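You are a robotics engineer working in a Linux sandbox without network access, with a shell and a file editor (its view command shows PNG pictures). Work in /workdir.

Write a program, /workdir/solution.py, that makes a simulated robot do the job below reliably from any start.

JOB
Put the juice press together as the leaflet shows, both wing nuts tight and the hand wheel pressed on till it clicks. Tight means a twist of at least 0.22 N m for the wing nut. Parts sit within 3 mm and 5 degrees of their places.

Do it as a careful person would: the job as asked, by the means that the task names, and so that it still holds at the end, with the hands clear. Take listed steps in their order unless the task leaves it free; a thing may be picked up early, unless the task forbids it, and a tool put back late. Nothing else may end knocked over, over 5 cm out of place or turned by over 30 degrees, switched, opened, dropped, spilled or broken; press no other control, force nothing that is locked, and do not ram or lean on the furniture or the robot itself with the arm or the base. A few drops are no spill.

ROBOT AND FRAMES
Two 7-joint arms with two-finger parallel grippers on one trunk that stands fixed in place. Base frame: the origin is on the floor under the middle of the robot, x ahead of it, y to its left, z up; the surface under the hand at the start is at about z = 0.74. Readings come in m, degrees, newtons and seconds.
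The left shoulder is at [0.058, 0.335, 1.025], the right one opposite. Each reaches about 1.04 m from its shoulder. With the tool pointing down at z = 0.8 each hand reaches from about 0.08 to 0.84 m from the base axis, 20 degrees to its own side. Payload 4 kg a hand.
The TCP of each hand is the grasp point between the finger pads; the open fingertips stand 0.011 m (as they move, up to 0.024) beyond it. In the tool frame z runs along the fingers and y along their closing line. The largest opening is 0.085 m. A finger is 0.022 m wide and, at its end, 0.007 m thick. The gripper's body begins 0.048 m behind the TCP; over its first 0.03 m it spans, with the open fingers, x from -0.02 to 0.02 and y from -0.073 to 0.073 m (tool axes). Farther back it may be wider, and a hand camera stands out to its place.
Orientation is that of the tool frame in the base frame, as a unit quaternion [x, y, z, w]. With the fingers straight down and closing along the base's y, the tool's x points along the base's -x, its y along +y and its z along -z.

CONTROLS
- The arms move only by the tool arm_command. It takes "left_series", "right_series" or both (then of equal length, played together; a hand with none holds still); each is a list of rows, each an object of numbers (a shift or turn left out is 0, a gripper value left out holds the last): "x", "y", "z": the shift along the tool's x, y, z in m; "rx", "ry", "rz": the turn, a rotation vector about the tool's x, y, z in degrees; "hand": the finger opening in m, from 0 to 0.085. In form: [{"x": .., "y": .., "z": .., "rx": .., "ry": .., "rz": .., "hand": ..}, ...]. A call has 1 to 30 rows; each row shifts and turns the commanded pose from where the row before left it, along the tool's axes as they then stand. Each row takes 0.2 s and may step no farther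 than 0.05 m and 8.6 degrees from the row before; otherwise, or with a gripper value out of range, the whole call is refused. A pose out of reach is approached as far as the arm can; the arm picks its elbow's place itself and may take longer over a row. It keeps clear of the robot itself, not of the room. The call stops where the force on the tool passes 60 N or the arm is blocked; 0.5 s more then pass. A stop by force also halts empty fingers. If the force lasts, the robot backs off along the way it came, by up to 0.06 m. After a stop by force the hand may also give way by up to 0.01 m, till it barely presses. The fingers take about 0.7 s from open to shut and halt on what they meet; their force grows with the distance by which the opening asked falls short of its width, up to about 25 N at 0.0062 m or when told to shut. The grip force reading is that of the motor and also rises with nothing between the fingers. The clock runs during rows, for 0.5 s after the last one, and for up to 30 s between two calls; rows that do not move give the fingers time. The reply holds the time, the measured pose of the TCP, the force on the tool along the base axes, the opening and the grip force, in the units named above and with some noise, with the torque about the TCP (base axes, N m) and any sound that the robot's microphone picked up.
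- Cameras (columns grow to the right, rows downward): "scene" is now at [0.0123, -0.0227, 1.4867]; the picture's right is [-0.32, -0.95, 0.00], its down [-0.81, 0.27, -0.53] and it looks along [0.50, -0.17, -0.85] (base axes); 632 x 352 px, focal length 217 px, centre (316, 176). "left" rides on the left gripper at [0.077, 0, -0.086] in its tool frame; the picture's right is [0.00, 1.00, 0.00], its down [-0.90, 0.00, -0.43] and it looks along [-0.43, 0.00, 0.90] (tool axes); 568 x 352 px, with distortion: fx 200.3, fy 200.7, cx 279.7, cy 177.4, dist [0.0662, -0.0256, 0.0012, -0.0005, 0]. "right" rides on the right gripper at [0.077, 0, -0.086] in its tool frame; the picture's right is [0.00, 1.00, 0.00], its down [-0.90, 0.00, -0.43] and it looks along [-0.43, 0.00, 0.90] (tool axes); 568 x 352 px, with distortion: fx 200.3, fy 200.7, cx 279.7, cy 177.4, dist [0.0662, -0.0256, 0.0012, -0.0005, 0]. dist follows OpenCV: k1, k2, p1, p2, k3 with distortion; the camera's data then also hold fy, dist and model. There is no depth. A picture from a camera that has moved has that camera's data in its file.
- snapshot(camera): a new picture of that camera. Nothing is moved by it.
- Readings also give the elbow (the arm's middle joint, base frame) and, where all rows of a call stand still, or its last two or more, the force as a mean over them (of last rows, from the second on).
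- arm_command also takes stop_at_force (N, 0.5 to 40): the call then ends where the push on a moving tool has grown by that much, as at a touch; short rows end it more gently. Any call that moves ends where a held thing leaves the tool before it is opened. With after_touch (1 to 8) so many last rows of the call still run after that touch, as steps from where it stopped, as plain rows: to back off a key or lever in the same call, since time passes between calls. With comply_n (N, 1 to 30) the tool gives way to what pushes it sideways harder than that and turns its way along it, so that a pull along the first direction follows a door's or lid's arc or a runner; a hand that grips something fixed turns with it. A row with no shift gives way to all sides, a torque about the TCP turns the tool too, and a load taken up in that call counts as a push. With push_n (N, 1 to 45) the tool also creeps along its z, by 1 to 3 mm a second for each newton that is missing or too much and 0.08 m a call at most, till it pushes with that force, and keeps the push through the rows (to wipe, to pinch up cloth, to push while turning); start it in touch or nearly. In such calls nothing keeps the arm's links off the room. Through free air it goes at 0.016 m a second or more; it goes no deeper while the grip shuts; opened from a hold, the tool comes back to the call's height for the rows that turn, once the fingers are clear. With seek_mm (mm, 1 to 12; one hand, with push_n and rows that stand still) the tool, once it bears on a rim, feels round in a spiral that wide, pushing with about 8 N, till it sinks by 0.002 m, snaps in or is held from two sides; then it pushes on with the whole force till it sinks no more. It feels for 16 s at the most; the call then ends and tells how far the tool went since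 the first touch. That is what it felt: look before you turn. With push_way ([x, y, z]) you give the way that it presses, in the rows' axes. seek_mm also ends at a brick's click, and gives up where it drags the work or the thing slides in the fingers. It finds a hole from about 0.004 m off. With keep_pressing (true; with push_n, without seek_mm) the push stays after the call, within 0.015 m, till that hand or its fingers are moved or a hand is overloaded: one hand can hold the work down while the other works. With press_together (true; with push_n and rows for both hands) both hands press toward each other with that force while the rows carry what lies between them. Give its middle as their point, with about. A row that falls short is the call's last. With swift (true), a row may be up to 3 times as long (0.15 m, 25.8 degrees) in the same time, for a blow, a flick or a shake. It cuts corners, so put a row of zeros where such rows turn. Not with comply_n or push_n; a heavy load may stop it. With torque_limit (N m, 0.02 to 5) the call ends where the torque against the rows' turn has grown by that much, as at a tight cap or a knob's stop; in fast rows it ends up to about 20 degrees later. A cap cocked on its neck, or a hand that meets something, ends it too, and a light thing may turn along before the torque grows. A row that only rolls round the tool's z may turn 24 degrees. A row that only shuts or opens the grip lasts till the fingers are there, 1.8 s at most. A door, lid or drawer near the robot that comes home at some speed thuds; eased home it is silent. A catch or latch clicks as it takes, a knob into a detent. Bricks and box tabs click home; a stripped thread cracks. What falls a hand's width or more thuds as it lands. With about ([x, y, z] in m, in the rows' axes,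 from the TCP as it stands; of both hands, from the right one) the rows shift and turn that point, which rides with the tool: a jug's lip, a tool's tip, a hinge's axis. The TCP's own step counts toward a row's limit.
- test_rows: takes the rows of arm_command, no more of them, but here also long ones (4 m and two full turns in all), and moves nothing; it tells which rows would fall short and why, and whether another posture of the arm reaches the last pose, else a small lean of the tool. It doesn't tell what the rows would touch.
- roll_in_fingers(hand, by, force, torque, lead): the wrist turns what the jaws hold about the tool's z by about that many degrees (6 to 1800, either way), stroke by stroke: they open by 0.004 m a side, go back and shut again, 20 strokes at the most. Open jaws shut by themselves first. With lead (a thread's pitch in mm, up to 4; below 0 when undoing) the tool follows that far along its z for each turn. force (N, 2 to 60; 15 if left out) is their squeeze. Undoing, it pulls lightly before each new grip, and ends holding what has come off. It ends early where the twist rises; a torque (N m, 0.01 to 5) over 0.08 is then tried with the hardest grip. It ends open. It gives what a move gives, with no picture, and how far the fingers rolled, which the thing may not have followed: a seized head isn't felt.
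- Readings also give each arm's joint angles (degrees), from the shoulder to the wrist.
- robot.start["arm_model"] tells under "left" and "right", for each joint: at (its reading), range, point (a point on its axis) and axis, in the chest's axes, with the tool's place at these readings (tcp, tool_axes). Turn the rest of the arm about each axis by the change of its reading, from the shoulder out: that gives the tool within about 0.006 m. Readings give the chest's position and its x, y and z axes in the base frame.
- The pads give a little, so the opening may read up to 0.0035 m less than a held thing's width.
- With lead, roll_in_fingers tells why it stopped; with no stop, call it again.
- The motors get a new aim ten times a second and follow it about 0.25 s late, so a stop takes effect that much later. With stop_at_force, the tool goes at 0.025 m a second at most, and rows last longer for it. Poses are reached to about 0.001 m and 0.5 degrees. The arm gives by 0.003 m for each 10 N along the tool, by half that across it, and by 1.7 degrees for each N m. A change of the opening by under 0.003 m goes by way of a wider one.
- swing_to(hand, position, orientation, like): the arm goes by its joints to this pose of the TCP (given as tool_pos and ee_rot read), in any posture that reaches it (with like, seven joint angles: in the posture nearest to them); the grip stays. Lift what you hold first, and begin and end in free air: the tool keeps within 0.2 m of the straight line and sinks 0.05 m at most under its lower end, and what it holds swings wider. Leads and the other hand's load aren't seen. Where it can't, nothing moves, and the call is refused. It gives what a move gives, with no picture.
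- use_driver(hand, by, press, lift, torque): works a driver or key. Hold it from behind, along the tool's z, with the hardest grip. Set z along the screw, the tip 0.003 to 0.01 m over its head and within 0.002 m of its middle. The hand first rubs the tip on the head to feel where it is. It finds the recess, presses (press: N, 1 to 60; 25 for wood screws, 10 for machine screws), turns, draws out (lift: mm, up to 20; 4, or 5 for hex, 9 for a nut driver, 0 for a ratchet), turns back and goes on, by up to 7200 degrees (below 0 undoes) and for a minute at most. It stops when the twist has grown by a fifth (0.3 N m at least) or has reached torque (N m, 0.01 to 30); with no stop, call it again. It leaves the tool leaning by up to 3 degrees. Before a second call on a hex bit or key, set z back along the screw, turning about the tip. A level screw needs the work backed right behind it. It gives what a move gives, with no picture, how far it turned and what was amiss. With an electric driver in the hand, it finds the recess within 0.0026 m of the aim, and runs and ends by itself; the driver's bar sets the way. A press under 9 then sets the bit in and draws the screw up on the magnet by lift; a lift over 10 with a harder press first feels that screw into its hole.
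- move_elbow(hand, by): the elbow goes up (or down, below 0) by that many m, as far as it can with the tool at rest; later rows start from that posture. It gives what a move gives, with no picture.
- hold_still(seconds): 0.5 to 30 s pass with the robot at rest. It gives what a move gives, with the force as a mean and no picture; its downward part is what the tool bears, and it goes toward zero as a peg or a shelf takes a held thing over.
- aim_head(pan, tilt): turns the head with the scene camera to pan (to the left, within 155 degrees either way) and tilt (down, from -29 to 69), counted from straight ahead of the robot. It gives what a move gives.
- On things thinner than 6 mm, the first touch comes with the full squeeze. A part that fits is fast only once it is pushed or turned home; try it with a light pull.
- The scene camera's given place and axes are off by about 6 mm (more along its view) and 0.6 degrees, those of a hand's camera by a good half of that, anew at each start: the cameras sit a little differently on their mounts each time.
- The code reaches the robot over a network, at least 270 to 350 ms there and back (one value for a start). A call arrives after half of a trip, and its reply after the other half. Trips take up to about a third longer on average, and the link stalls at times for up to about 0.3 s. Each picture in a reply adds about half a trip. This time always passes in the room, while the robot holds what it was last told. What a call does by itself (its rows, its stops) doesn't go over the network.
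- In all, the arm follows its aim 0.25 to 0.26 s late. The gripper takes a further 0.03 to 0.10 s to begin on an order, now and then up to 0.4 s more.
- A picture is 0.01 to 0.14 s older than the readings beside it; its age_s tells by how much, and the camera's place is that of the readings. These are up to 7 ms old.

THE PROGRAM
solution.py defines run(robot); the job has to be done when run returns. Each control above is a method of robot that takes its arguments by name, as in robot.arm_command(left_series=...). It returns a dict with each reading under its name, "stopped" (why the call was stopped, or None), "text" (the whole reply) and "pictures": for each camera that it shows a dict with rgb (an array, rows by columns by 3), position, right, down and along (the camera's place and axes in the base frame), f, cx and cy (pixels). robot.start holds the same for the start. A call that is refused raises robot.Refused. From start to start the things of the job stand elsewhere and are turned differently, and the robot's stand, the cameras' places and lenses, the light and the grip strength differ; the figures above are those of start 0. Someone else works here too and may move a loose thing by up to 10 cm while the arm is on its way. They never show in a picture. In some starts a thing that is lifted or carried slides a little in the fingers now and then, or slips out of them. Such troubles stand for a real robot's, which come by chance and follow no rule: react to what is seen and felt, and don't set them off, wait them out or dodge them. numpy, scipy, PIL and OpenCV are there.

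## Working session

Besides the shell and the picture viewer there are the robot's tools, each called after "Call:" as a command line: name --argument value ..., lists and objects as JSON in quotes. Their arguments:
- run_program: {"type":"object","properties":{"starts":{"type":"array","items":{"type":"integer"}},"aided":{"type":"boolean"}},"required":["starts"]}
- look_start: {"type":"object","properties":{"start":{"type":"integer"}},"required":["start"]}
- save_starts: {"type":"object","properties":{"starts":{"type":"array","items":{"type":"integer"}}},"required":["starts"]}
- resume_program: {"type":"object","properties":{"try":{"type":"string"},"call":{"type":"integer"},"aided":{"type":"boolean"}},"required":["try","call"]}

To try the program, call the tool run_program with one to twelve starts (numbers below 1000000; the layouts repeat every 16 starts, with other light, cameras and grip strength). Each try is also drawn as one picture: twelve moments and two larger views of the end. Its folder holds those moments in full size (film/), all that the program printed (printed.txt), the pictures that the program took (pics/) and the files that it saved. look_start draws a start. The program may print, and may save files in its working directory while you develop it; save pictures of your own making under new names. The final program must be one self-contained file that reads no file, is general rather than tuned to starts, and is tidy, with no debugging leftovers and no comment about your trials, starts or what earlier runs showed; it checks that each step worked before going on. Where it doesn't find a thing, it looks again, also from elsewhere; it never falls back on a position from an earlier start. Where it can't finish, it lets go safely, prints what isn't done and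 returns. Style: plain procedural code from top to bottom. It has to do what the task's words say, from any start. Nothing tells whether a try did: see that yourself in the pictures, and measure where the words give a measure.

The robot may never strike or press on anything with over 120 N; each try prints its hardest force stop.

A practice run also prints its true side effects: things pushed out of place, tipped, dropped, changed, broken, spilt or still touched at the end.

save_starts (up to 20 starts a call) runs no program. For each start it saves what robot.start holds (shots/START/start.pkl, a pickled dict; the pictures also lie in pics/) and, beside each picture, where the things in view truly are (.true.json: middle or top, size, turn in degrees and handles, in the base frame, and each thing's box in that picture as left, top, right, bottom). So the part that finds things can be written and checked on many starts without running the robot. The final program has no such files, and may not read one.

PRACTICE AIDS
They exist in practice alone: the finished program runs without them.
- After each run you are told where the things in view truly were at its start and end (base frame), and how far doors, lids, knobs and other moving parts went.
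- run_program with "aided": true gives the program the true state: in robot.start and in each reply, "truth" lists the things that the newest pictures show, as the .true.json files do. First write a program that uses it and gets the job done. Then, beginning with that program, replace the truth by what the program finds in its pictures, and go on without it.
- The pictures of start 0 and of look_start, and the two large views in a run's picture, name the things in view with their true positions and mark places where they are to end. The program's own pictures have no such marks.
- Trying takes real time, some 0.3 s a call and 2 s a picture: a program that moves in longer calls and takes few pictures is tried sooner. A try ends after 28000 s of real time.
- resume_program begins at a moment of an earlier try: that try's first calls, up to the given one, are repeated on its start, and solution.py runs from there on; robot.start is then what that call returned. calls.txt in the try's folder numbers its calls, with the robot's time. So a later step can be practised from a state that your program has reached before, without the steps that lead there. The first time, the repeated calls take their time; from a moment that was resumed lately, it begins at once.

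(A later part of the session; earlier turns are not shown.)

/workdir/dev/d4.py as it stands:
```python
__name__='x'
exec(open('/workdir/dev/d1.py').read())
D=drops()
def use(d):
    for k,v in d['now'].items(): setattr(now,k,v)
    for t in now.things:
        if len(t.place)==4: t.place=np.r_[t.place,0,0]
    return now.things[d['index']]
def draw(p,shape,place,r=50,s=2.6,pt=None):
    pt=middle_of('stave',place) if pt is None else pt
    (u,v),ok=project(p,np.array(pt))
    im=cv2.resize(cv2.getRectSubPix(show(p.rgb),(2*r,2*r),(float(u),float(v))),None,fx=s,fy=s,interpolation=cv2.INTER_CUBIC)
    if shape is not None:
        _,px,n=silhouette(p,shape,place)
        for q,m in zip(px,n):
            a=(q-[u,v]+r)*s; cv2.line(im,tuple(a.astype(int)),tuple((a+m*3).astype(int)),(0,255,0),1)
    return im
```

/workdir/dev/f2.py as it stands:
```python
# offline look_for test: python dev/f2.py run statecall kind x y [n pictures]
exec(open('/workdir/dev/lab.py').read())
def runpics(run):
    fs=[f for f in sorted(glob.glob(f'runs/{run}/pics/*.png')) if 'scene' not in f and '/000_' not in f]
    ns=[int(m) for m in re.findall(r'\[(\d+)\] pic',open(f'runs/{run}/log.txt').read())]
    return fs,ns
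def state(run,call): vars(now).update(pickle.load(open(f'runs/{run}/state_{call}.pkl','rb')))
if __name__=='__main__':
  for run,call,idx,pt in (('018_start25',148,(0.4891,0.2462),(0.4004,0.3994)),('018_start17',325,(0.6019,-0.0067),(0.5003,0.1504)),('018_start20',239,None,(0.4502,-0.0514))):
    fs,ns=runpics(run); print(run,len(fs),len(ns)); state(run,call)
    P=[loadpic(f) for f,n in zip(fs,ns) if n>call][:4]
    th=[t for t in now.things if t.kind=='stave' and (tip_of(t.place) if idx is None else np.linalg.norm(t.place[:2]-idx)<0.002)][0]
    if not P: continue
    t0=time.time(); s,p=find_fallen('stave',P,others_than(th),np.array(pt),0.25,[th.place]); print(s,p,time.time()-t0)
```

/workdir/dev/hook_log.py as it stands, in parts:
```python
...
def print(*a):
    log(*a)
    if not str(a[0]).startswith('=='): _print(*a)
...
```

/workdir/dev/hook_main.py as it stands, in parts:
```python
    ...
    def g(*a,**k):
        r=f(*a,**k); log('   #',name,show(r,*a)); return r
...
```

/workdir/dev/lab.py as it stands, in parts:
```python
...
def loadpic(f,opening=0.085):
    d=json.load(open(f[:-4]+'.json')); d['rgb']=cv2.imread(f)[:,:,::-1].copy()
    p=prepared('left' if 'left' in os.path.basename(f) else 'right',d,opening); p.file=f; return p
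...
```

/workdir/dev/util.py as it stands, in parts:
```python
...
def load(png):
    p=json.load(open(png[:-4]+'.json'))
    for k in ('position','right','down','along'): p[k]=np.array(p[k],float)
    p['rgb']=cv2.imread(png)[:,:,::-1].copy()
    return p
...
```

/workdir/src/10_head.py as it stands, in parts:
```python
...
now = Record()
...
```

View /workdir/runs/021_start31/film.png

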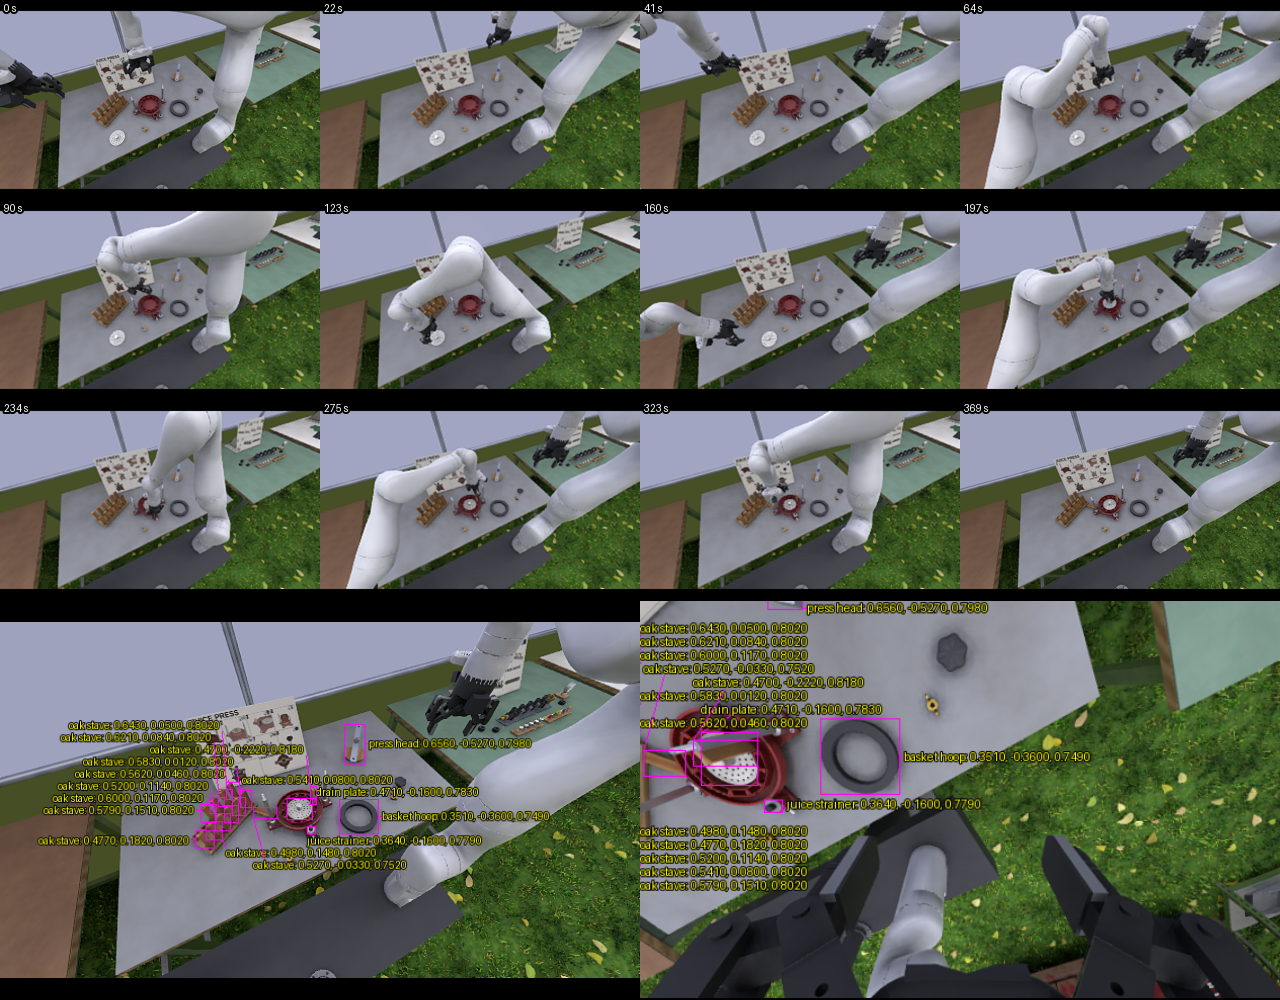

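```bash
cd /workdir && cat dev/lab.py; cat dev/f3.py | head -30; grep calibrate runs/02[01]*/log.txt | sed 's/array//g' | cut -c1-330; python - <<'E'
import glob,re
from PIL import Image
def sheet(fs,out,cols=2):
    ims=[Image.open(f).convert('RGB') for f in fs]; w,h=ims[0].size
    s=Image.new('RGB',(w*cols,h*((len(ims)+cols-1)//cols)))
    for i,m in enumerate(ims): s.paste(m,(w*(i%cols),h*(i//cols)))
    s.save(out)
fs=[f for f in sorted(glob.glob('runs/021_start31/pics/*.png')) if 'scene' not in f and '/000_' not in f]
sheet(fs[-4:],'pics/a.png')
fs=[f for f in sorted(glob.glob('runs/021_start16/pics/*.png')) if 'scene' not in f and '/000_' not in f]
sheet(fs[4:10],'pics/b.png')
E
```

```text
import glob,re,json,sys,pickle,os,time
os.chdir('/workdir')
exec(''.join(open(f).read() for f in sorted(glob.glob('/workdir/src/*.py'))))
np.set_printoptions(precision=4,suppress=True,linewidth=190)
def reset():
    now.mount={h:np.zeros(8) for h in HANDS}; now.grey={h:np.full(3,150.) for h in HANDS}
reset()
def loadpic(f,opening=0.085):
    d=json.load(open(f[:-4]+'.json')); d['rgb']=cv2.imread(f)[:,:,::-1].copy()
    p=prepared('left' if 'left' in os.path.basename(f) else 'right',d,opening); p.file=f; return p
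def pics(s):
    return [loadpic(f) for f in sorted(glob.glob(f'data/{s}/pics/*.png')) if '000_' not in f and 'scene' not in f]
STARTS=[0]+list(range(2,16))
def truth(s):
    T={}
    for f in glob.glob(f'shots/{s%16}/pics/*.true.json'):
        for t in json.load(open(f))['things']:
            T.setdefault(t['name'],[])
            if not any(np.linalg.norm(np.array(t['centre'])-u['centre'])<0.01 for u in T[t['name']]): T[t['name']].append(t)
    return T
def show(i): return (np.clip(i*150,0,255)).astype(np.uint8)[...,::-1].copy()
def tile(ims,cols,out='pics/a.png'):
    h=max(i.shape[0] for i in ims);w=max(i.shape[1] for i in ims)
    ims=[cv2.copyMakeBorder(i,0,h-i.shape[0]+2,0,w-i.shape[1]+2,0) for i in ims]
    while len(ims)%cols: ims.append(ims[0]*0)
    cv2.imwrite(out,np.vstack([np.hstack(ims[i:i+cols]) for i in range(0,len(ims),cols)]))
def label(i,t): cv2.putText(i,str(t),(4,14),0,0.5,(0,255,255),1); return i
__name__='x'
exec(open('/workdir/dev/f2.py').read())
src=open('dev/d4.py').read(); exec(src[src.index('def draw'):])
ims=[]
for run,call,pl in (('018_start25',148,(0.4004,0.3996,88.5)),('018_start17',325,(0.5021,0.1509,89.9)),('018_start20',239,(0.4505,-0.0517,121.5))):
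    fs,ns=runpics(run); state(run,call)
    P=[loadpic(f) for f,n in zip(fs,ns) if n>call][:4]; p=standing(pl,pl[2],TABLE); sh=SHAPES['stave']
    p=fit(P,sh,p,(4,2))
    print(run,p,[ (round(agreement([q],sh,p),2),round(float(colouring([q],sh,p)),2)) for q in P],agreement(P,sh,p),colouring(P,sh,p),len(showing(P,middle_of('stave',p))))
    ims+=[draw(q,sh,p,r=60,s=2.5) for q in P]
tile(ims,4)
runs/020_start19/log.txt:   # calibrate ({'right': ([-0.0001, -0.0039, -0.0019,  0.1359, -0.2042, -0.4115, -0.0002, -0.0006]), 'left': ([0.0004, 0.0036, 0.0017, 0.2692, 0.7156, 0.1699, 0.0002, 0.0006])}, ([ 0.4706, -0.2094,  0.0366,  0.74  ,  0.    ,  0.    ]), ([ 0.6037,  0.0253, 85.3493,  0.74  ,  0.    ,  0.    ]))
runs/020_start22/log.txt:   # calibrate ({'right': ([-0.0026,  0.0009,  0.005 , -0.2543, -0.3899,  0.1652,  0.0006, -0.0004]), 'left': ([ 0.0009,  0.0042, -0.0058, -0.0621, -0.0341,  0.113 , -0.0006,  0.0004])}, ([ 0.5203, -0.2589,  0.0079,  0.74  ,  0.    ,  0.    ]), ([ 0.6103, -0.0571, 96.8211,  0.74  ,  0.    ,  0.    ]))
runs/020_start23/log.txt:   # calibrate ({'right': ([ 0.001 , -0.0004,  0.0068, -0.0724,  0.032 ,  0.1027, -0.0006, -0.0001]), 'left': ([ 0.0039,  0.0026, -0.0011, -0.0126, -0.2147,  0.0551,  0.0006,  0.0001])}, ([ 0.4702, -0.2108, -0.0108,  0.74  ,  0.    ,  0.    ]), ([ 0.4811,  0.067 , 89.7593,  0.74  ,  0.    ,  0.    ]))
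runs/020_start36/log.txt:   # calibrate ({'right': ([ 0.0019,  0.002 ,  0.0057, -0.1243, -0.0438,  0.0631,  0.0006,  0.0003]), 'left': ([ 0.002 , -0.0006, -0.    , -0.0755,  0.5264,  0.1028, -0.0006, -0.0003])}, ([ 0.5692, -0.2094,  0.0619,  0.74  ,  0.    ,  0.    ]), ([ 0.5734,  0.0892, 98.3723,  0.74  ,  0.    ,  0.    ]))
runs/021_start16/log.txt:   # calibrate ({'right': ([ 0.0012,  0.0012, -0.0036, -0.3704,  0.1838,  0.289 , -0.0006,  0.0003]), 'left': ([-0.0003, -0.0025,  0.0123, -0.0876,  0.1548,  0.0126,  0.0006, -0.0003])}, ([ 0.4712, -0.2598,  0.0014,  0.74  ,  0.    ,  0.    ]), ([  0.5426,   0.0185, 118.0278,   0.74  ,   0.    ,   0.    
runs/021_start24/log.txt:   # calibrate ({'right': ([-0.0018,  0.0008,  0.0022,  0.255 ,  0.0059,  0.112 ,  0.0003,  0.0006]), 'left': ([-0.0012, -0.0008,  0.007 , -0.3581, -0.2995,  0.0444, -0.0003, -0.0006])}, ([ 0.4695, -0.2101,  0.0342,  0.74  ,  0.    ,  0.    ]), ([ 0.4802,  0.0906, 91.1036,  0.74  ,  0.    ,  0.    ]))
runs/021_start28/log.txt:   # calibrate ({'right': ([ 0.0011, -0.001 ,  0.0082, -0.3623, -0.1651,  0.1979, -0.0006, -0.0002]), 'left': ([ 0.0006, -0.0012, -0.0044, -0.221 ,  0.1529, -0.0717,  0.0006,  0.0002])}, ([ 0.4705, -0.2105,  0.0603,  0.74  ,  0.    ,  0.    ]), ([ 0.453 ,  0.0786, 77.7618,  0.74  ,  0.    ,  0.    ]))
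runs/021_start30/log.txt:   # calibrate ({'right': ([ 0.0012, -0.0028,  0.0111, -0.1417, -0.2223, -0.313 , -0.0005, -0.0002]), 'left': ([-0.0013,  0.0013, -0.0036, -0.3144,  0.1771, -0.2282,  0.0005,  0.0002])}, ([ 0.471 , -0.2106, -0.0132,  0.74  ,  0.    ,  0.    ]), ([ 0.5038,  0.1402, 93.2421,  0.74  ,  0.    ,  0.    ]))
runs/021_start31/log.txt:   # calibrate ({'right': ([-0.0024,  0.0013,  0.0045, -0.4616,  0.1129,  0.2308, -0.0006, -0.0001]), 'left': ([-0.0009, -0.0002, -0.0028, -0.4168,  0.0448,  0.0482,  0.0006,  0.0001])}, ([ 0.4708, -0.1603,  0.005 ,  0.74  ,  0.    ,  0.    ]), ([  0.5607,   0.1152, 121.9842,   0.74  ,   0.    ,   0.    
runs/021_start33/log.txt:   # calibrate ({'right': ([ 0.0027,  0.0013,  0.0062, -0.0886, -0.0149,  0.2114,  0.0006,  0.0002]), 'left': ([ 0.0045, -0.0033, -0.0072, -0.0528, -0.1528, -0.2733, -0.0006, -0.0002])}, ([ 0.5193, -0.1106, -0.0097,  0.74  ,  0.    ,  0.    ]), ([  0.6338,   0.1528, 107.853 ,   0.74  ,   0.    ,   0.    
runs/021_start41/log.txt:   # calibrate ({'right': ([ 0.0042,  0.0025,  0.0054,  0.0352, -0.1467, -0.1474,  0.0001, -0.0005]), 'left': ([ 0.0025, -0.0026,  0.0076, -0.3739,  0.0534,  0.5787, -0.0001,  0.0005])}, ([ 0.52  , -0.1597,  0.0216,  0.74  ,  0.    ,  0.    ]), ([ 0.5296,  0.1475, 93.0791,  0.74  ,  0.    ,  0.    ]))
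runs/021_start59/log.txt:   # calibrate ({'right': ([-0.0022,  0.0012,  0.0038, -0.2434,  0.4135, -0.0142,  0.0006,  0.    ]), 'left': ([ 0.0014, -0.0015,  0.0004, -0.3315,  0.6646, -0.1562, -0.0006, -0.    ])}, ([ 0.4701, -0.2092,  0.0649,  0.74  ,  0.    ,  0.    ]), ([ 0.5057,  0.0983, 88.484 ,  0.74  ,  0.    ,  0.    ]))
```

View /workdir/pics/a.png

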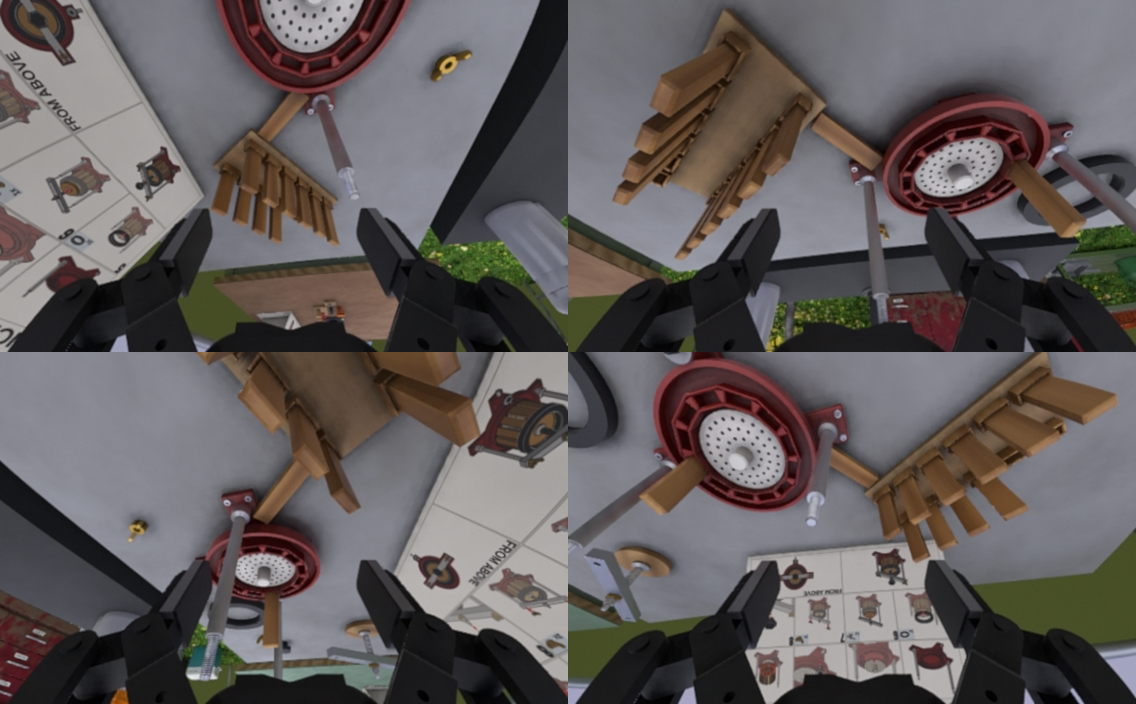

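View /workdir/pics/b.png

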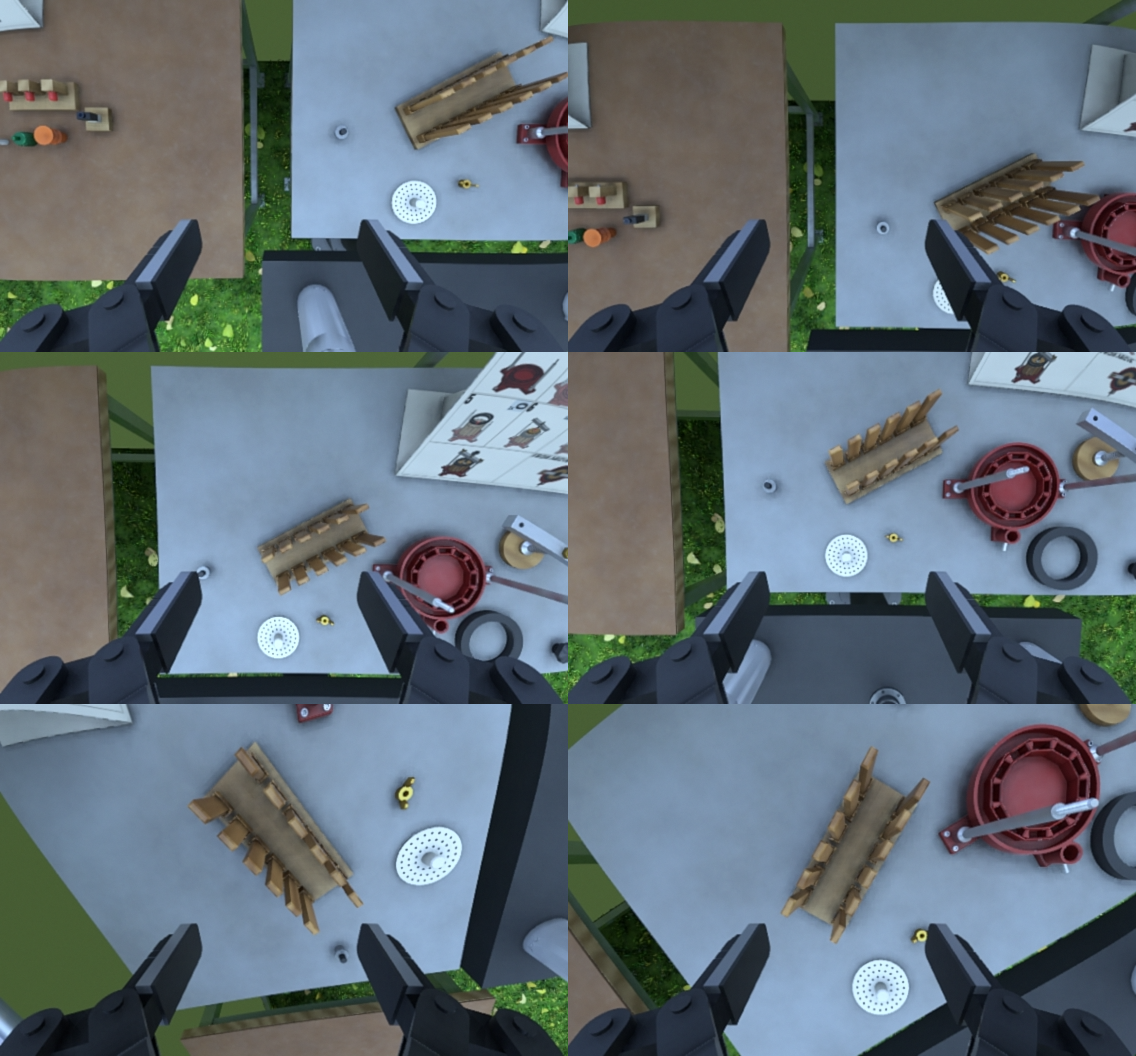

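```bash
cd /workdir && cat dev/drop.py dev/e5.py dev/known.py; cat dev/d4.py; cat dev/d5.py; cat dev/ed.py; python - <<'E'
exec(open('/workdir/dev/f2.py').read().split("if __name__")[0])
for r in sorted(glob.glob('runs/02[01]*')):
    st=sorted(glob.glob(r+'/state_*.pkl'))
    if st:
        d=pickle.load(open(st[0],'rb')); print(r,d['table'].min(0),d['table'].max(0),{h:(g/g[1]).round(2).tolist()+[int(g[1])] for h,g in d['grey'].items()})
fs,ns=runpics('021_start16')
for f in fs[:10]:
    p=loadpic(f); print(f,now.grey[p.hand])
E
```

```text
_drop=[None]
_fl=follow
def follow(hand,path,opening=None,**o):
    import sys
    if _drop[0] is None or opening!=0 or sys._getframe(1).f_locals.get('way') is None: return _fl(hand,path,opening,**o)
    f=_drop[0]; _drop[0]=None
    path=np.array(path); k=int(f*(len(path)-1))
    position,frame=now.aim[hand]; rows=[]
    for pose,nf in zip(path[:k+4],axes(path[:k+4])):
        st=np.r_[frame.T@(pose[:3]-position),Rotation.from_matrix(frame.T@nf).as_rotvec(degrees=True)]
        st=st/max(1,np.linalg.norm(st[:3])/.0495,np.linalg.norm(st[3:])/8.5)
        rows.append(dict(zip(ROW,st))); position,frame=pose[:3],nf
    rows[k]['hand']=min(width(hand)+0.008,0.085)
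    if len(rows)>30: play(hand,rows[:-8]); rows=rows[-8:]
    play(hand,rows); set_fingers(hand,0)
    log('   # dropped at row',k,'of',len(path),path[k])
    return False

CAP=650
def quick_nut(way,seek):
    way.put[3]=bearing(way.put[:2]-SHOULDER[way.hand][:2])+330
    set_down(way,4)
    for _ in range(4): play(way.hand,[{'rz':15}]*4,push_n=4,torque_limit=0.2)
    return fast(way.hand)
def attempt(drop,*a):
    if now.reply['time']>TMAX: return
    _drop[0]=rng.uniform(0.3,1) if drop else None
    n=[t for t in now.things if t.kind==a[0] and not t.fitted]
    try: fit_part(*a)
    except (Trouble,now.robot.Refused) as e:
        print('TROUBLE',e); t=_last[0]; t.fitted=True; t.place=standing([2,2],0,0); withdraw()
_last=[None]
_mp=move_part
def move_part(way,finish): _last[0]=way.thing; return _mp(way,finish)
def _run(robot):
    global rng,TMAX
    k=known(robot); rng=np.random.default_rng(k+SEED); TMAX=900
    if k in (0,13,11):
        attempt(0,'drain plate',0,0,0,0.028)
        for what,angle in zip({0:'ffdfdfdfdfdd',13:'dffdfdfdfdfd',11:'fffffdfdfdfd'}[k],(-90, 90, -60, -120, -30, -150, 0, 180, 30, 150, 60, 120)):
            attempt(what=='d','stave', *POCKET * direction(angle), angle + 90, 0.028)
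        attempt(1,'hoop', 0, 0, 0, 0.115)
    else:
        attempt(1,'drain plate',0,0,0,0.028)
        attempt(1,'strainer', -SOCKET, 0, 0, 0.022)
        attempt(1,'press head', 0, 0, 90, 0.100)
        attempt(1,'wing nut', 0, -POST, 0, 0.192, quick_nut)
        attempt(1,'wing nut', 0, POST, 0, 0.192, quick_nut)
        attempt(1,'hand wheel', 0, 0, 0, 0.205, press_on)
    withdraw()
SEED=200
# writes dev/known_stub.py : known(robot) restores the state after take_stock for a layout seen before
import glob,pickle,base64,zlib,re,os
S={}
for f in sorted(glob.glob('/workdir/runs/*/state_51.pkl')):
    if 'calibrate' not in open(f.replace('state_51.pkl','log.txt')).read(): print('skip',f); continue
    s=int(re.search(r'start(\d+)',f)[1])%16; S[s]=open(f,'rb').read()
print(sorted(S))
open('/workdir/dev/known_stub.py','w').write(f'''
def known(robot):
    import base64,zlib
    S={{k:pickle.loads(v) for k,v in pickle.loads(zlib.decompress(base64.b64decode({base64.b64encode(zlib.compress(pickle.dumps(S))).decode()!r}))).items()}}
    T=robot.start['truth']; T=T.get('things',T) if isinstance(T,dict) else T
    c=np.array([t['centre'][:2] for t in T if t['name']=='drain plate'][0])
    k=min(S,key=lambda k:min(np.linalg.norm(t.place[:2]-c) for t in S[k]['things'] if t.kind=='drain plate'))
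    vars(now).update(S[k]); now.robot,now.reply,now.out=robot,robot.start,None; now.aim,now.doubt={{}},{{}}
    now.failed=[]
    for t in now.things: t.place=np.r_[t.place,0,0][:6]; t.just_seen=False
    for hand in HANDS: swing(hand,PARK[hand])
    return k
''')
__name__='x'
exec(open('/workdir/dev/d1.py').read())
D=drops()
def use(d):
    for k,v in d['now'].items(): setattr(now,k,v)
    for t in now.things:
        if len(t.place)==4: t.place=np.r_[t.place,0,0]
    return now.things[d['index']]
def draw(p,shape,place,r=50,s=2.6,pt=None):
    pt=middle_of('stave',place) if pt is None else pt
    (u,v),ok=project(p,np.array(pt))
    im=cv2.resize(cv2.getRectSubPix(show(p.rgb),(2*r,2*r),(float(u),float(v))),None,fx=s,fy=s,interpolation=cv2.INTER_CUBIC)
    if shape is not None:
        _,px,n=silhouette(p,shape,place)
        for q,m in zip(px,n):
            a=(q-[u,v]+r)*s; cv2.line(im,tuple(a.astype(int)),tuple((a+m*3).astype(int)),(0,255,0),1)
    return im
exec(open('/workdir/dev/d4.py').read())
from multiprocessing import Pool
cv2.setNumThreads(1)
TR={1:(0.465,-0.003,0.757,180),2:(0.562,-0.165,0.745,90),3:(0.622,-0.052,0.802,4),4:(0.364,-0.334,0.76,74),5:(0.598,-0.244,0.745,90),6:(0.503,-0.247,0.832,44),11:(0.474,0.021,0.754,76),13:(0.805,-0.136,0.745,90),14:(0.58,-0.074,0.757,90),16:(0.512,-0.055,0.745,90),22:(0.437,0.031,0.754,76),23:(0.403,-0.005,0.752,90),25:(0.564,0.155,0.745,90),24:(0.443,-0.182,0.786,82),26:(0.496,-0.012,0.745,90),27:(0.502,0.13,0.764,90),28:(0.473,-0.146,0.842,47),0:(0.469,-0.262,0.783,0),9:(0.582,-0.484,0.798,0),10:(0.438,0.092,0.755,0),17:(0.528,-0.488,0.749,0),21:(0.65,-0.453,0.798,0),31:(0.519,-0.412,0.798,0)}
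KN={24:(0.443,-0.182,0.04,85),2:(0.562,-0.165,0,-17),4:(0.364,-0.334,0,-75),5:(0.598,-0.244,0,76),14:(0.58,-0.074,0,64),16:(0.512,-0.055,0,106),13:(0.805,-0.136,0,68),23:(0.403,-0.005,0,-21),25:(0.564,0.155,0,83),26:(0.496,-0.012,0,-31),17:(0.528,-0.488),19:(0.6333,-0.3837),6:(0.503,-0.247),28:(0.473,-0.146),11:(0.474,0.021),22:(0.437,0.031)}
def one(i):
    d=D[i]; th=use(d); known=[t for t in now.things if t is not th and t.place[0]<1.5]
    for j,tr in KN.items():
        if j<i and D[j]['file'].split('/')[1]==d['file'].split('/')[1]:
            k=D[j]['now']['things'][D[j]['index']].kind
            if k=='stave':
                for dd in (-0.035,-0.018,0,0.018,0.035): known.append(Record(kind='hand wheel',place=standing(np.array(tr[:2])+dd*direction(tr[3]),0,0.735+tr[2])))
            else: known.append(Record(kind=k,place=standing(tr,0,0.74)))
    likely=[th.place]
    t0=time.time(); s,p=find_fallen(th.kind,d['pics'],known,d['pose'][:2],0.25,likely); t=time.time()-t0
    if p is None: return f'{i} {th.kind} none',None,None
    m=middle_of(th.kind,p); shape=SHAPES.get('fallen '+th.kind,SHAPES[th.kind]); near=showing(d['pics'],m)
    txt=f'{i} {th.kind} score {s:.2f} (a{agreement(near,shape,p):.2f} c{colouring(near,shape,p):.2f} s{support(th.kind,p,known):.2f}) mid {m} tip {tip_of(p):.1f} low {(hull_of(th.kind,p)[:,2].min()-TABLE)*1000:.1f} t{t:.1f}'
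    if i in TR: txt+=f' err {((m-TR[i][:3])*1000).round(1)} true tip {TR[i][3]}'
    big=th.kind in('hoop','press head','drain plate','stave')
    return txt,label(draw((near or d['pics'])[0],shape,p,r=55 if big else 25,s=2.2 if big else 4.84,pt=m),i),p
if True:
    ids=[int(a) for a in sys.argv[1:]] or range(len(D))
    import __main__; __main__.one=one; one.__module__='__main__'
    with Pool(2) as P: R=P.map(one,ids,1)
    for r in R: print(r[0])
    pickle.dump({i:r[2] for i,r in zip(ids,R)},open('/tmp/fallen.pkl','wb'))
    tile([r[1] for r in R if r[1] is not None],8)
def sub(f,a,b,n=1):
    s=open(f).read(); assert s.count(a)>=1,(f,a); assert n==0 or s.count(a)==n,(f,a,s.count(a)); open(f,'w').write(s.replace(a,b))
def between(f,a,b,new):
    s=open(f).read(); i=s.index(a); j=s.index(b,i) if b else len(s); open(f,'w').write(s[:i]+new+s[j:])
H,S,P,F,L,K,W=['/workdir/src/'+n+'.py' for n in '10_head 15_shapes 20_pictures 30_find 40_plan 50_look 60_work'.split()]
runs/020_start19 [ 0.215 -0.855] [0.995 0.445] {'right': [1.0299999713897705, 1.0, 1.0700000524520874, 149], 'left': [0.9300000071525574, 1.0, 1.1399999856948853, 146]}
runs/020_start22 [ 0.275 -0.915] [1.005 0.385] {'right': [1.0, 1.0, 1.0499999523162842, 156], 'left': [1.0499999523162842, 1.0, 1.0199999809265137, 150]}
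runs/020_start23 [ 0.22 -0.86] [1.01  0.445] {'right': [1.0099999904632568, 1.0, 1.0700000524520874, 142], 'left': [1.0299999713897705, 1.0, 1.0700000524520874, 135]}
runs/020_start36 [ 0.32 -0.86] [1.01  0.445] {'right': [1.0099999904632568, 1.0, 1.0199999809265137, 166], 'left': [1.0, 1.0, 1.0099999904632568, 186]}
runs/021_start24 [ 0.19 -0.86] [0.985 0.435] {'right': [1.0499999523162842, 1.0, 1.0199999809265137, 158], 'left': [1.0099999904632568, 1.0, 1.0199999809265137, 139]}
runs/021_start28 [ 0.22  -0.865] [0.985 0.44 ] {'right': [1.0199999809265137, 1.0, 1.0700000524520874, 166], 'left': [0.9900000095367432, 1.0, 1.0800000429153442, 173]}
runs/021_start30 [ 0.195 -0.87 ] [0.99  0.445] {'right': [1.0199999809265137, 1.0, 1.0099999904632568, 166], 'left': [0.9800000190734863, 1.0, 1.0299999713897705, 154]}
runs/021_start31 [ 0.225 -0.81 ] [1.015 0.49 ] {'right': [0.9900000095367432, 1.0, 1.0700000524520874, 138], 'left': [1.0099999904632568, 1.0, 1.0700000524520874, 142]}
runs/021_start33 [ 0.27 -0.76] [1.01 0.54] {'right': [1.0299999713897705, 1.0, 1.059999942779541, 140], 'left': [0.9300000071525574, 1.0, 1.1200000047683716, 140]}
runs/021_start41 [ 0.27 -0.81] [1.005 0.495] {'right': [1.0099999904632568, 1.0, 1.0499999523162842, 141], 'left': [1.0199999809265137, 1.0, 1.100000023841858, 117]}
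runs/021_start59 [ 0.21  -0.855] [0.99 0.45] {'right': [0.9900000095367432, 1.0, 1.0800000429153442, 184], 'left': [1.0, 1.0, 1.0, 254]}
runs/021_start16/pics/006_right.png [179.2656 210.8438 233.6191]
runs/021_start16/pics/009_right.png [199.5938 233.6309 254.4043]
runs/021_start16/pics/011_right.png [175.5312 205.4219 227.    ]
runs/021_start16/pics/014_right.png [184.9399 217.0723 240.1738]
runs/021_start16/pics/018_left.png [119.     109.25   101.4375]
runs/021_start16/pics/020_left.png [103.5918  97.4614  90.0835]
runs/021_start16/pics/023_left.png [124.9824 147.6299 170.7871]
runs/021_start16/pics/025_left.png [127.6172 148.5469 173.5742]
runs/021_start16/pics/028_left.png [125.9756 144.1064 167.6523]
runs/021_start16/pics/030_left.png [121.4385 143.1348 167.125 ]
```

```bash
cd /workdir && grep '#' runs/021_start59/log.txt | sed 's/array//g' | cut -c1-200 | sed -n 2,22p; cat > dev/sheet.py <<'E'
import glob,sys
from PIL import Image
def sheet(fs,out,cols=2,s=1):
    ims=[Image.open(f).convert('RGB') for f in fs]; w,h=int(ims[0].size[0]*s),int(ims[0].size[1]*s)
    o=Image.new('RGB',(w*cols,h*((len(ims)+cols-1)//cols)))
    for i,m in enumerate(ims): o.paste(m.resize((w,h)),(w*(i%cols),h*(i//cols)))
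    o.save(out)
def files(run): return [f for f in sorted(glob.glob(f'/workdir/runs/{run}/pics/*.png')) if 'scene' not in f and '/000_' not in f]
E
python - <<'E'
exec(open('/workdir/dev/sheet.py').read())
fs=files('021_start59'); print(len(fs)); sheet(fs[4:8]+fs[13:14]+fs[23:27],'/workdir/pics/a.png',3,0.7)
E
```

```text
   # find ('hoop', 0.86, ([ 0.3266, -0.4292,  7.8183,  0.74  ,  0.    ,  0.    ]))
   # find ('press head', 0.44, ([ 0.5934, -0.4238, 96.6463,  0.74  ,  0.    ,  0.    ]))
   # find ('drain plate', 0.07, ([  0.7266,  -0.4363, -21.1284,   0.74  ,   0.    ,   0.    ]))
   # find ('drain plate', 0.27, ([ 0.3978, -0.1306, -0.9073,  0.74  ,  0.    ,  0.    ]))
   # find ('hand wheel', 0.76, ([ 0.3858, -0.6188, 11.8209,  0.74  ,  0.    ,  0.    ]))
   # find ('wing nut', 0.53, ([ 0.4464, -0.4057, 75.736 ,  0.74  ,  0.    ,  0.    ]))
   # find ('wing nut', 0.35, ([ 0.4062,  0.0352, 69.0924,  0.74  ,  0.    ,  0.    ]))
   # find ('strainer', 0.87, ([ 0.2966,  0.0026, 33.7414,  0.74  ,  0.    ,  0.    ]))
   # plan drain plate left cost 1.11 span 0.0216 from [ 0.3978 -0.1306 -0.9073  0.74    0.      0.    ] to [ 0.4701 -0.2092  0.0649  0.768   0.      0.    ] pick [  0.3978  -0.1306   0.7732 134.0927  
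   # find ('drain plate', 0.0, None)
   # find_fallen ('drain plate', 0.46, ([  0.3976,  -0.131 , -15.2858,   0.74  ,   0.    ,   0.    ]), ([ 0.3976, -0.131 ,  0.755 ]))
   # find_fallen ('drain plate', 0.49, ([ 0.3975, -0.1309, -2.4755,  0.74  ,  0.    ,  0.    ]), ([ 0.3975, -0.1309,  0.755 ]))
   # find_fallen ('drain plate', 0.48, ([ 0.3975, -0.1309,  1.5569,  0.74  ,  0.    ,  0.    ]), ([ 0.3975, -0.1309,  0.755 ]))
   # found [ 0.3975 -0.1309  1.5569  0.74    0.      0.    ]
   # plan drain plate left cost 1.46 span 0.0216 from [ 0.3975 -0.1309  1.5569  0.74    0.      0.    ] to [ 0.4701 -0.2092  0.0649  0.768   0.      0.    ] pick [  0.3975  -0.1309   0.7732 136.5569  
   # find ('drain plate', 0.0, None)
   # lower gap -0.4 off [0.6 0.2]
   # lower gap -0.2 off [0.4 0.3]
   # plan strainer right cost 0.57 span 0.014 from [ 0.2966  0.0026 33.7414  0.74    0.      0.    ] to [ 0.3634 -0.2093  0.0649  0.762   0.      0.    ] pick [  0.2966   0.0026   0.7865 228.7414   0.
   # find ('strainer', 0.86, ([0.2969, 0.0027, 0.8058, 0.74  , 0.    , 0.    ]))
   # lower gap -0.4 off [0.5 0.3]
55
```

View /workdir/pics/a.png

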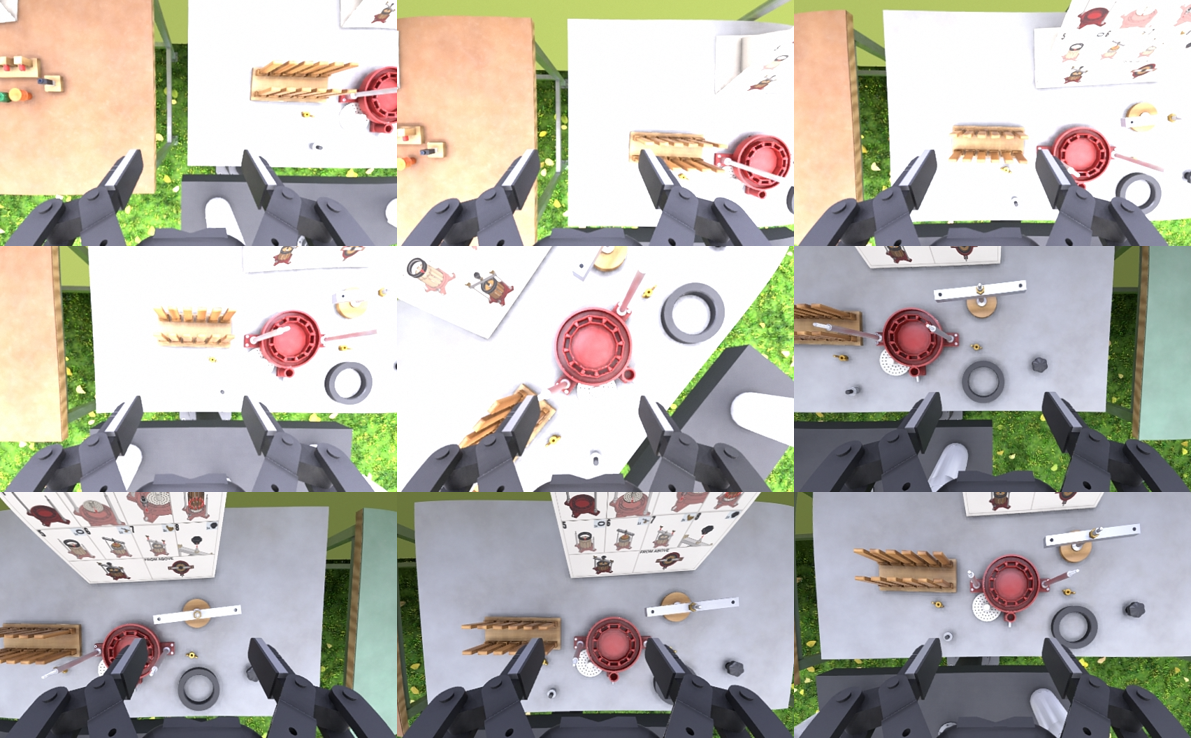

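Call:
save_starts --starts '[1000,1001,1002,1003,1004,1005,1006,1007,1008,1009,1010,1011,1012,1013,1014,1015,1016,1017,1018,1019]'

```text
shots/1000: start.pkl, pics/000_scene.true.json, pics/000_right.true.json, pics/000_left.true.json
shots/1001: start.pkl, pics/000_scene.true.json, pics/000_right.true.json, pics/000_left.true.json
shots/1002: start.pkl, pics/000_scene.true.json, pics/000_right.true.json, pics/000_left.true.json
shots/1003: start.pkl, pics/000_scene.true.json, pics/000_right.true.json, pics/000_left.true.json
shots/1004: start.pkl, pics/000_scene.true.json, pics/000_right.true.json, pics/000_left.true.json
shots/1005: start.pkl, pics/000_scene.true.json, pics/000_right.true.json, pics/000_left.true.json
shots/1006: start.pkl, pics/000_scene.true.json, pics/000_right.true.json, pics/000_left.true.json
shots/1007: start.pkl, pics/000_scene.true.json, pics/000_right.true.json, pics/000_left.true.json
shots/1008: start.pkl, pics/000_scene.true.json, pics/000_right.true.json, pics/000_left.true.json
shots/1009: start.pkl, pics/000_scene.true.json, pics/000_right.true.json, pics/000_left.true.json
shots/1010: start.pkl, pics/000_scene.true.json, pics/000_right.true.json, pics/000_left.true.json
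shots/1011: start.pkl, pics/000_scene.true.json, pics/000_right.true.json, pics/000_left.true.json
shots/1012: start.pkl, pics/000_scene.true.json, pics/000_right.true.json, pics/000_left.true.json
shots/1013: start.pkl, pics/000_scene.true.json, pics/000_right.true.json, pics/000_left.true.json
shots/1014: start.pkl, pics/000_scene.true.json, pics/000_right.true.json, pics/000_left.true.json
shots/1015: start.pkl, pics/000_scene.true.json, pics/000_right.true.json, pics/000_left.true.json
shots/1016: start.pkl, pics/000_scene.true.json, pics/000_right.true.json, pics/000_left.true.json
shots/1017: start.pkl, pics/000_scene.true.json, pics/000_right.true.json, pics/000_left.true.json
shots/1018: start.pkl, pics/000_scene.true.json, pics/000_right.true.json, pics/000_left.true.json
shots/1019: start.pkl, pics/000_scene.true.json, pics/000_right.true.json, pics/000_left.true.json
```

Call:
save_starts --starts '[1020,1021,1022,1023,1024,1025,1026,1027,1028,1029,1030,1031,1032,1033,1034,1035,1036,1037,1038,1039]'

```text
shots/1020: start.pkl, pics/000_scene.true.json, pics/000_right.true.json, pics/000_left.true.json
shots/1021: start.pkl, pics/000_scene.true.json, pics/000_right.true.json, pics/000_left.true.json
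shots/1022: start.pkl, pics/000_scene.true.json, pics/000_right.true.json, pics/000_left.true.json
shots/1023: start.pkl, pics/000_scene.true.json, pics/000_right.true.json, pics/000_left.true.json
shots/1024: start.pkl, pics/000_scene.true.json, pics/000_right.true.json, pics/000_left.true.json
shots/1025: start.pkl, pics/000_scene.true.json, pics/000_right.true.json, pics/000_left.true.json
shots/1026: start.pkl, pics/000_scene.true.json, pics/000_right.true.json, pics/000_left.true.json
shots/1027: start.pkl, pics/000_scene.true.json, pics/000_right.true.json, pics/000_left.true.json
shots/1028: start.pkl, pics/000_scene.true.json, pics/000_right.true.json, pics/000_left.true.json
shots/1029: start.pkl, pics/000_scene.true.json, pics/000_right.true.json, pics/000_left.true.json
shots/1030: start.pkl, pics/000_scene.true.json, pics/000_right.true.json, pics/000_left.true.json
shots/1031: start.pkl, pics/000_scene.true.json, pics/000_right.true.json, pics/000_left.true.json
shots/1032: start.pkl, pics/000_scene.true.json, pics/000_right.true.json, pics/000_left.true.json
shots/1033: start.pkl, pics/000_scene.true.json, pics/000_right.true.json, pics/000_left.true.json
shots/1034: start.pkl, pics/000_scene.true.json, pics/000_right.true.json, pics/000_left.true.json
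shots/1035: start.pkl, pics/000_scene.true.json, pics/000_right.true.json, pics/000_left.true.json
shots/1036: start.pkl, pics/000_scene.true.json, pics/000_right.true.json, pics/000_left.true.json
shots/1037: start.pkl, pics/000_scene.true.json, pics/000_right.true.json, pics/000_left.true.json
shots/1038: start.pkl, pics/000_scene.true.json, pics/000_right.true.json, pics/000_left.true.json
shots/1039: start.pkl, pics/000_scene.true.json, pics/000_right.true.json, pics/000_left.true.json
```

Call:
save_starts --starts '[1040,1041,1042,1043,1044,1045,1046,1047,1048,1049,1050,1051,1052,1053,1054,1055,1056,1057,1058,1059]'

```text
shots/1040: start.pkl, pics/000_scene.true.json, pics/000_right.true.json, pics/000_left.true.json
shots/1041: start.pkl, pics/000_scene.true.json, pics/000_right.true.json, pics/000_left.true.json
shots/1042: start.pkl, pics/000_scene.true.json, pics/000_right.true.json, pics/000_left.true.json
shots/1043: start.pkl, pics/000_scene.true.json, pics/000_right.true.json, pics/000_left.true.json
shots/1044: start.pkl, pics/000_scene.true.json, pics/000_right.true.json, pics/000_left.true.json
shots/1045: start.pkl, pics/000_scene.true.json, pics/000_right.true.json, pics/000_left.true.json
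shots/1046: start.pkl, pics/000_scene.true.json, pics/000_right.true.json, pics/000_left.true.json
shots/1047: start.pkl, pics/000_scene.true.json, pics/000_right.true.json, pics/000_left.true.json
shots/1048: start.pkl, pics/000_scene.true.json, pics/000_right.true.json, pics/000_left.true.json
shots/1049: start.pkl, pics/000_scene.true.json, pics/000_right.true.json, pics/000_left.true.json
shots/1050: start.pkl, pics/000_scene.true.json, pics/000_right.true.json, pics/000_left.true.json
shots/1051: start.pkl, pics/000_scene.true.json, pics/000_right.true.json, pics/000_left.true.json
shots/1052: start.pkl, pics/000_scene.true.json, pics/000_right.true.json, pics/000_left.true.json
shots/1053: start.pkl, pics/000_scene.true.json, pics/000_right.true.json, pics/000_left.true.json
shots/1054: start.pkl, pics/000_scene.true.json, pics/000_right.true.json, pics/000_left.true.json
shots/1055: start.pkl, pics/000_scene.true.json, pics/000_right.true.json, pics/000_left.true.json
shots/1056: start.pkl, pics/000_scene.true.json, pics/000_right.true.json, pics/000_left.true.json
shots/1057: start.pkl, pics/000_scene.true.json, pics/000_right.true.json, pics/000_left.true.json
shots/1058: start.pkl, pics/000_scene.true.json, pics/000_right.true.json, pics/000_left.true.json
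shots/1059: start.pkl, pics/000_scene.true.json, pics/000_right.true.json, pics/000_left.true.json
```

```bash
cd /workdir; python - <<'E'
from PIL import Image, ImageDraw
o=Image.new('RGB',(12*142,10*88))
for k,s in enumerate(range(1000,1060)):
    for j,h in enumerate(('left','right')):
        m=Image.open(f'shots/{s}/pics/000_{h}.png').convert('RGB').resize((142,88)); ImageDraw.Draw(m).text((2,76),f'{s}{h[0]}',fill=(255,255,0))
        i=2*k+j; o.paste(m,(142*(i%12),88*(i//12)))
o.save('pics/a.png')
E
python - <<'E'
from PIL import Image
o=Image.new('RGB',(3*420,260))
import glob
for i,h in enumerate(('left','right','scene')):
    o.paste(Image.open(f'/workdir/runs/021_start59/pics/000_{h}.png').convert('RGB').resize((420,260)) if glob.glob(f'/workdir/runs/021_start59/pics/000_{h}.png') else Image.new('RGB',(4,4)),(420*i,0))
o.save('/workdir/pics/b.png')
E
```

```text
(no output)
```

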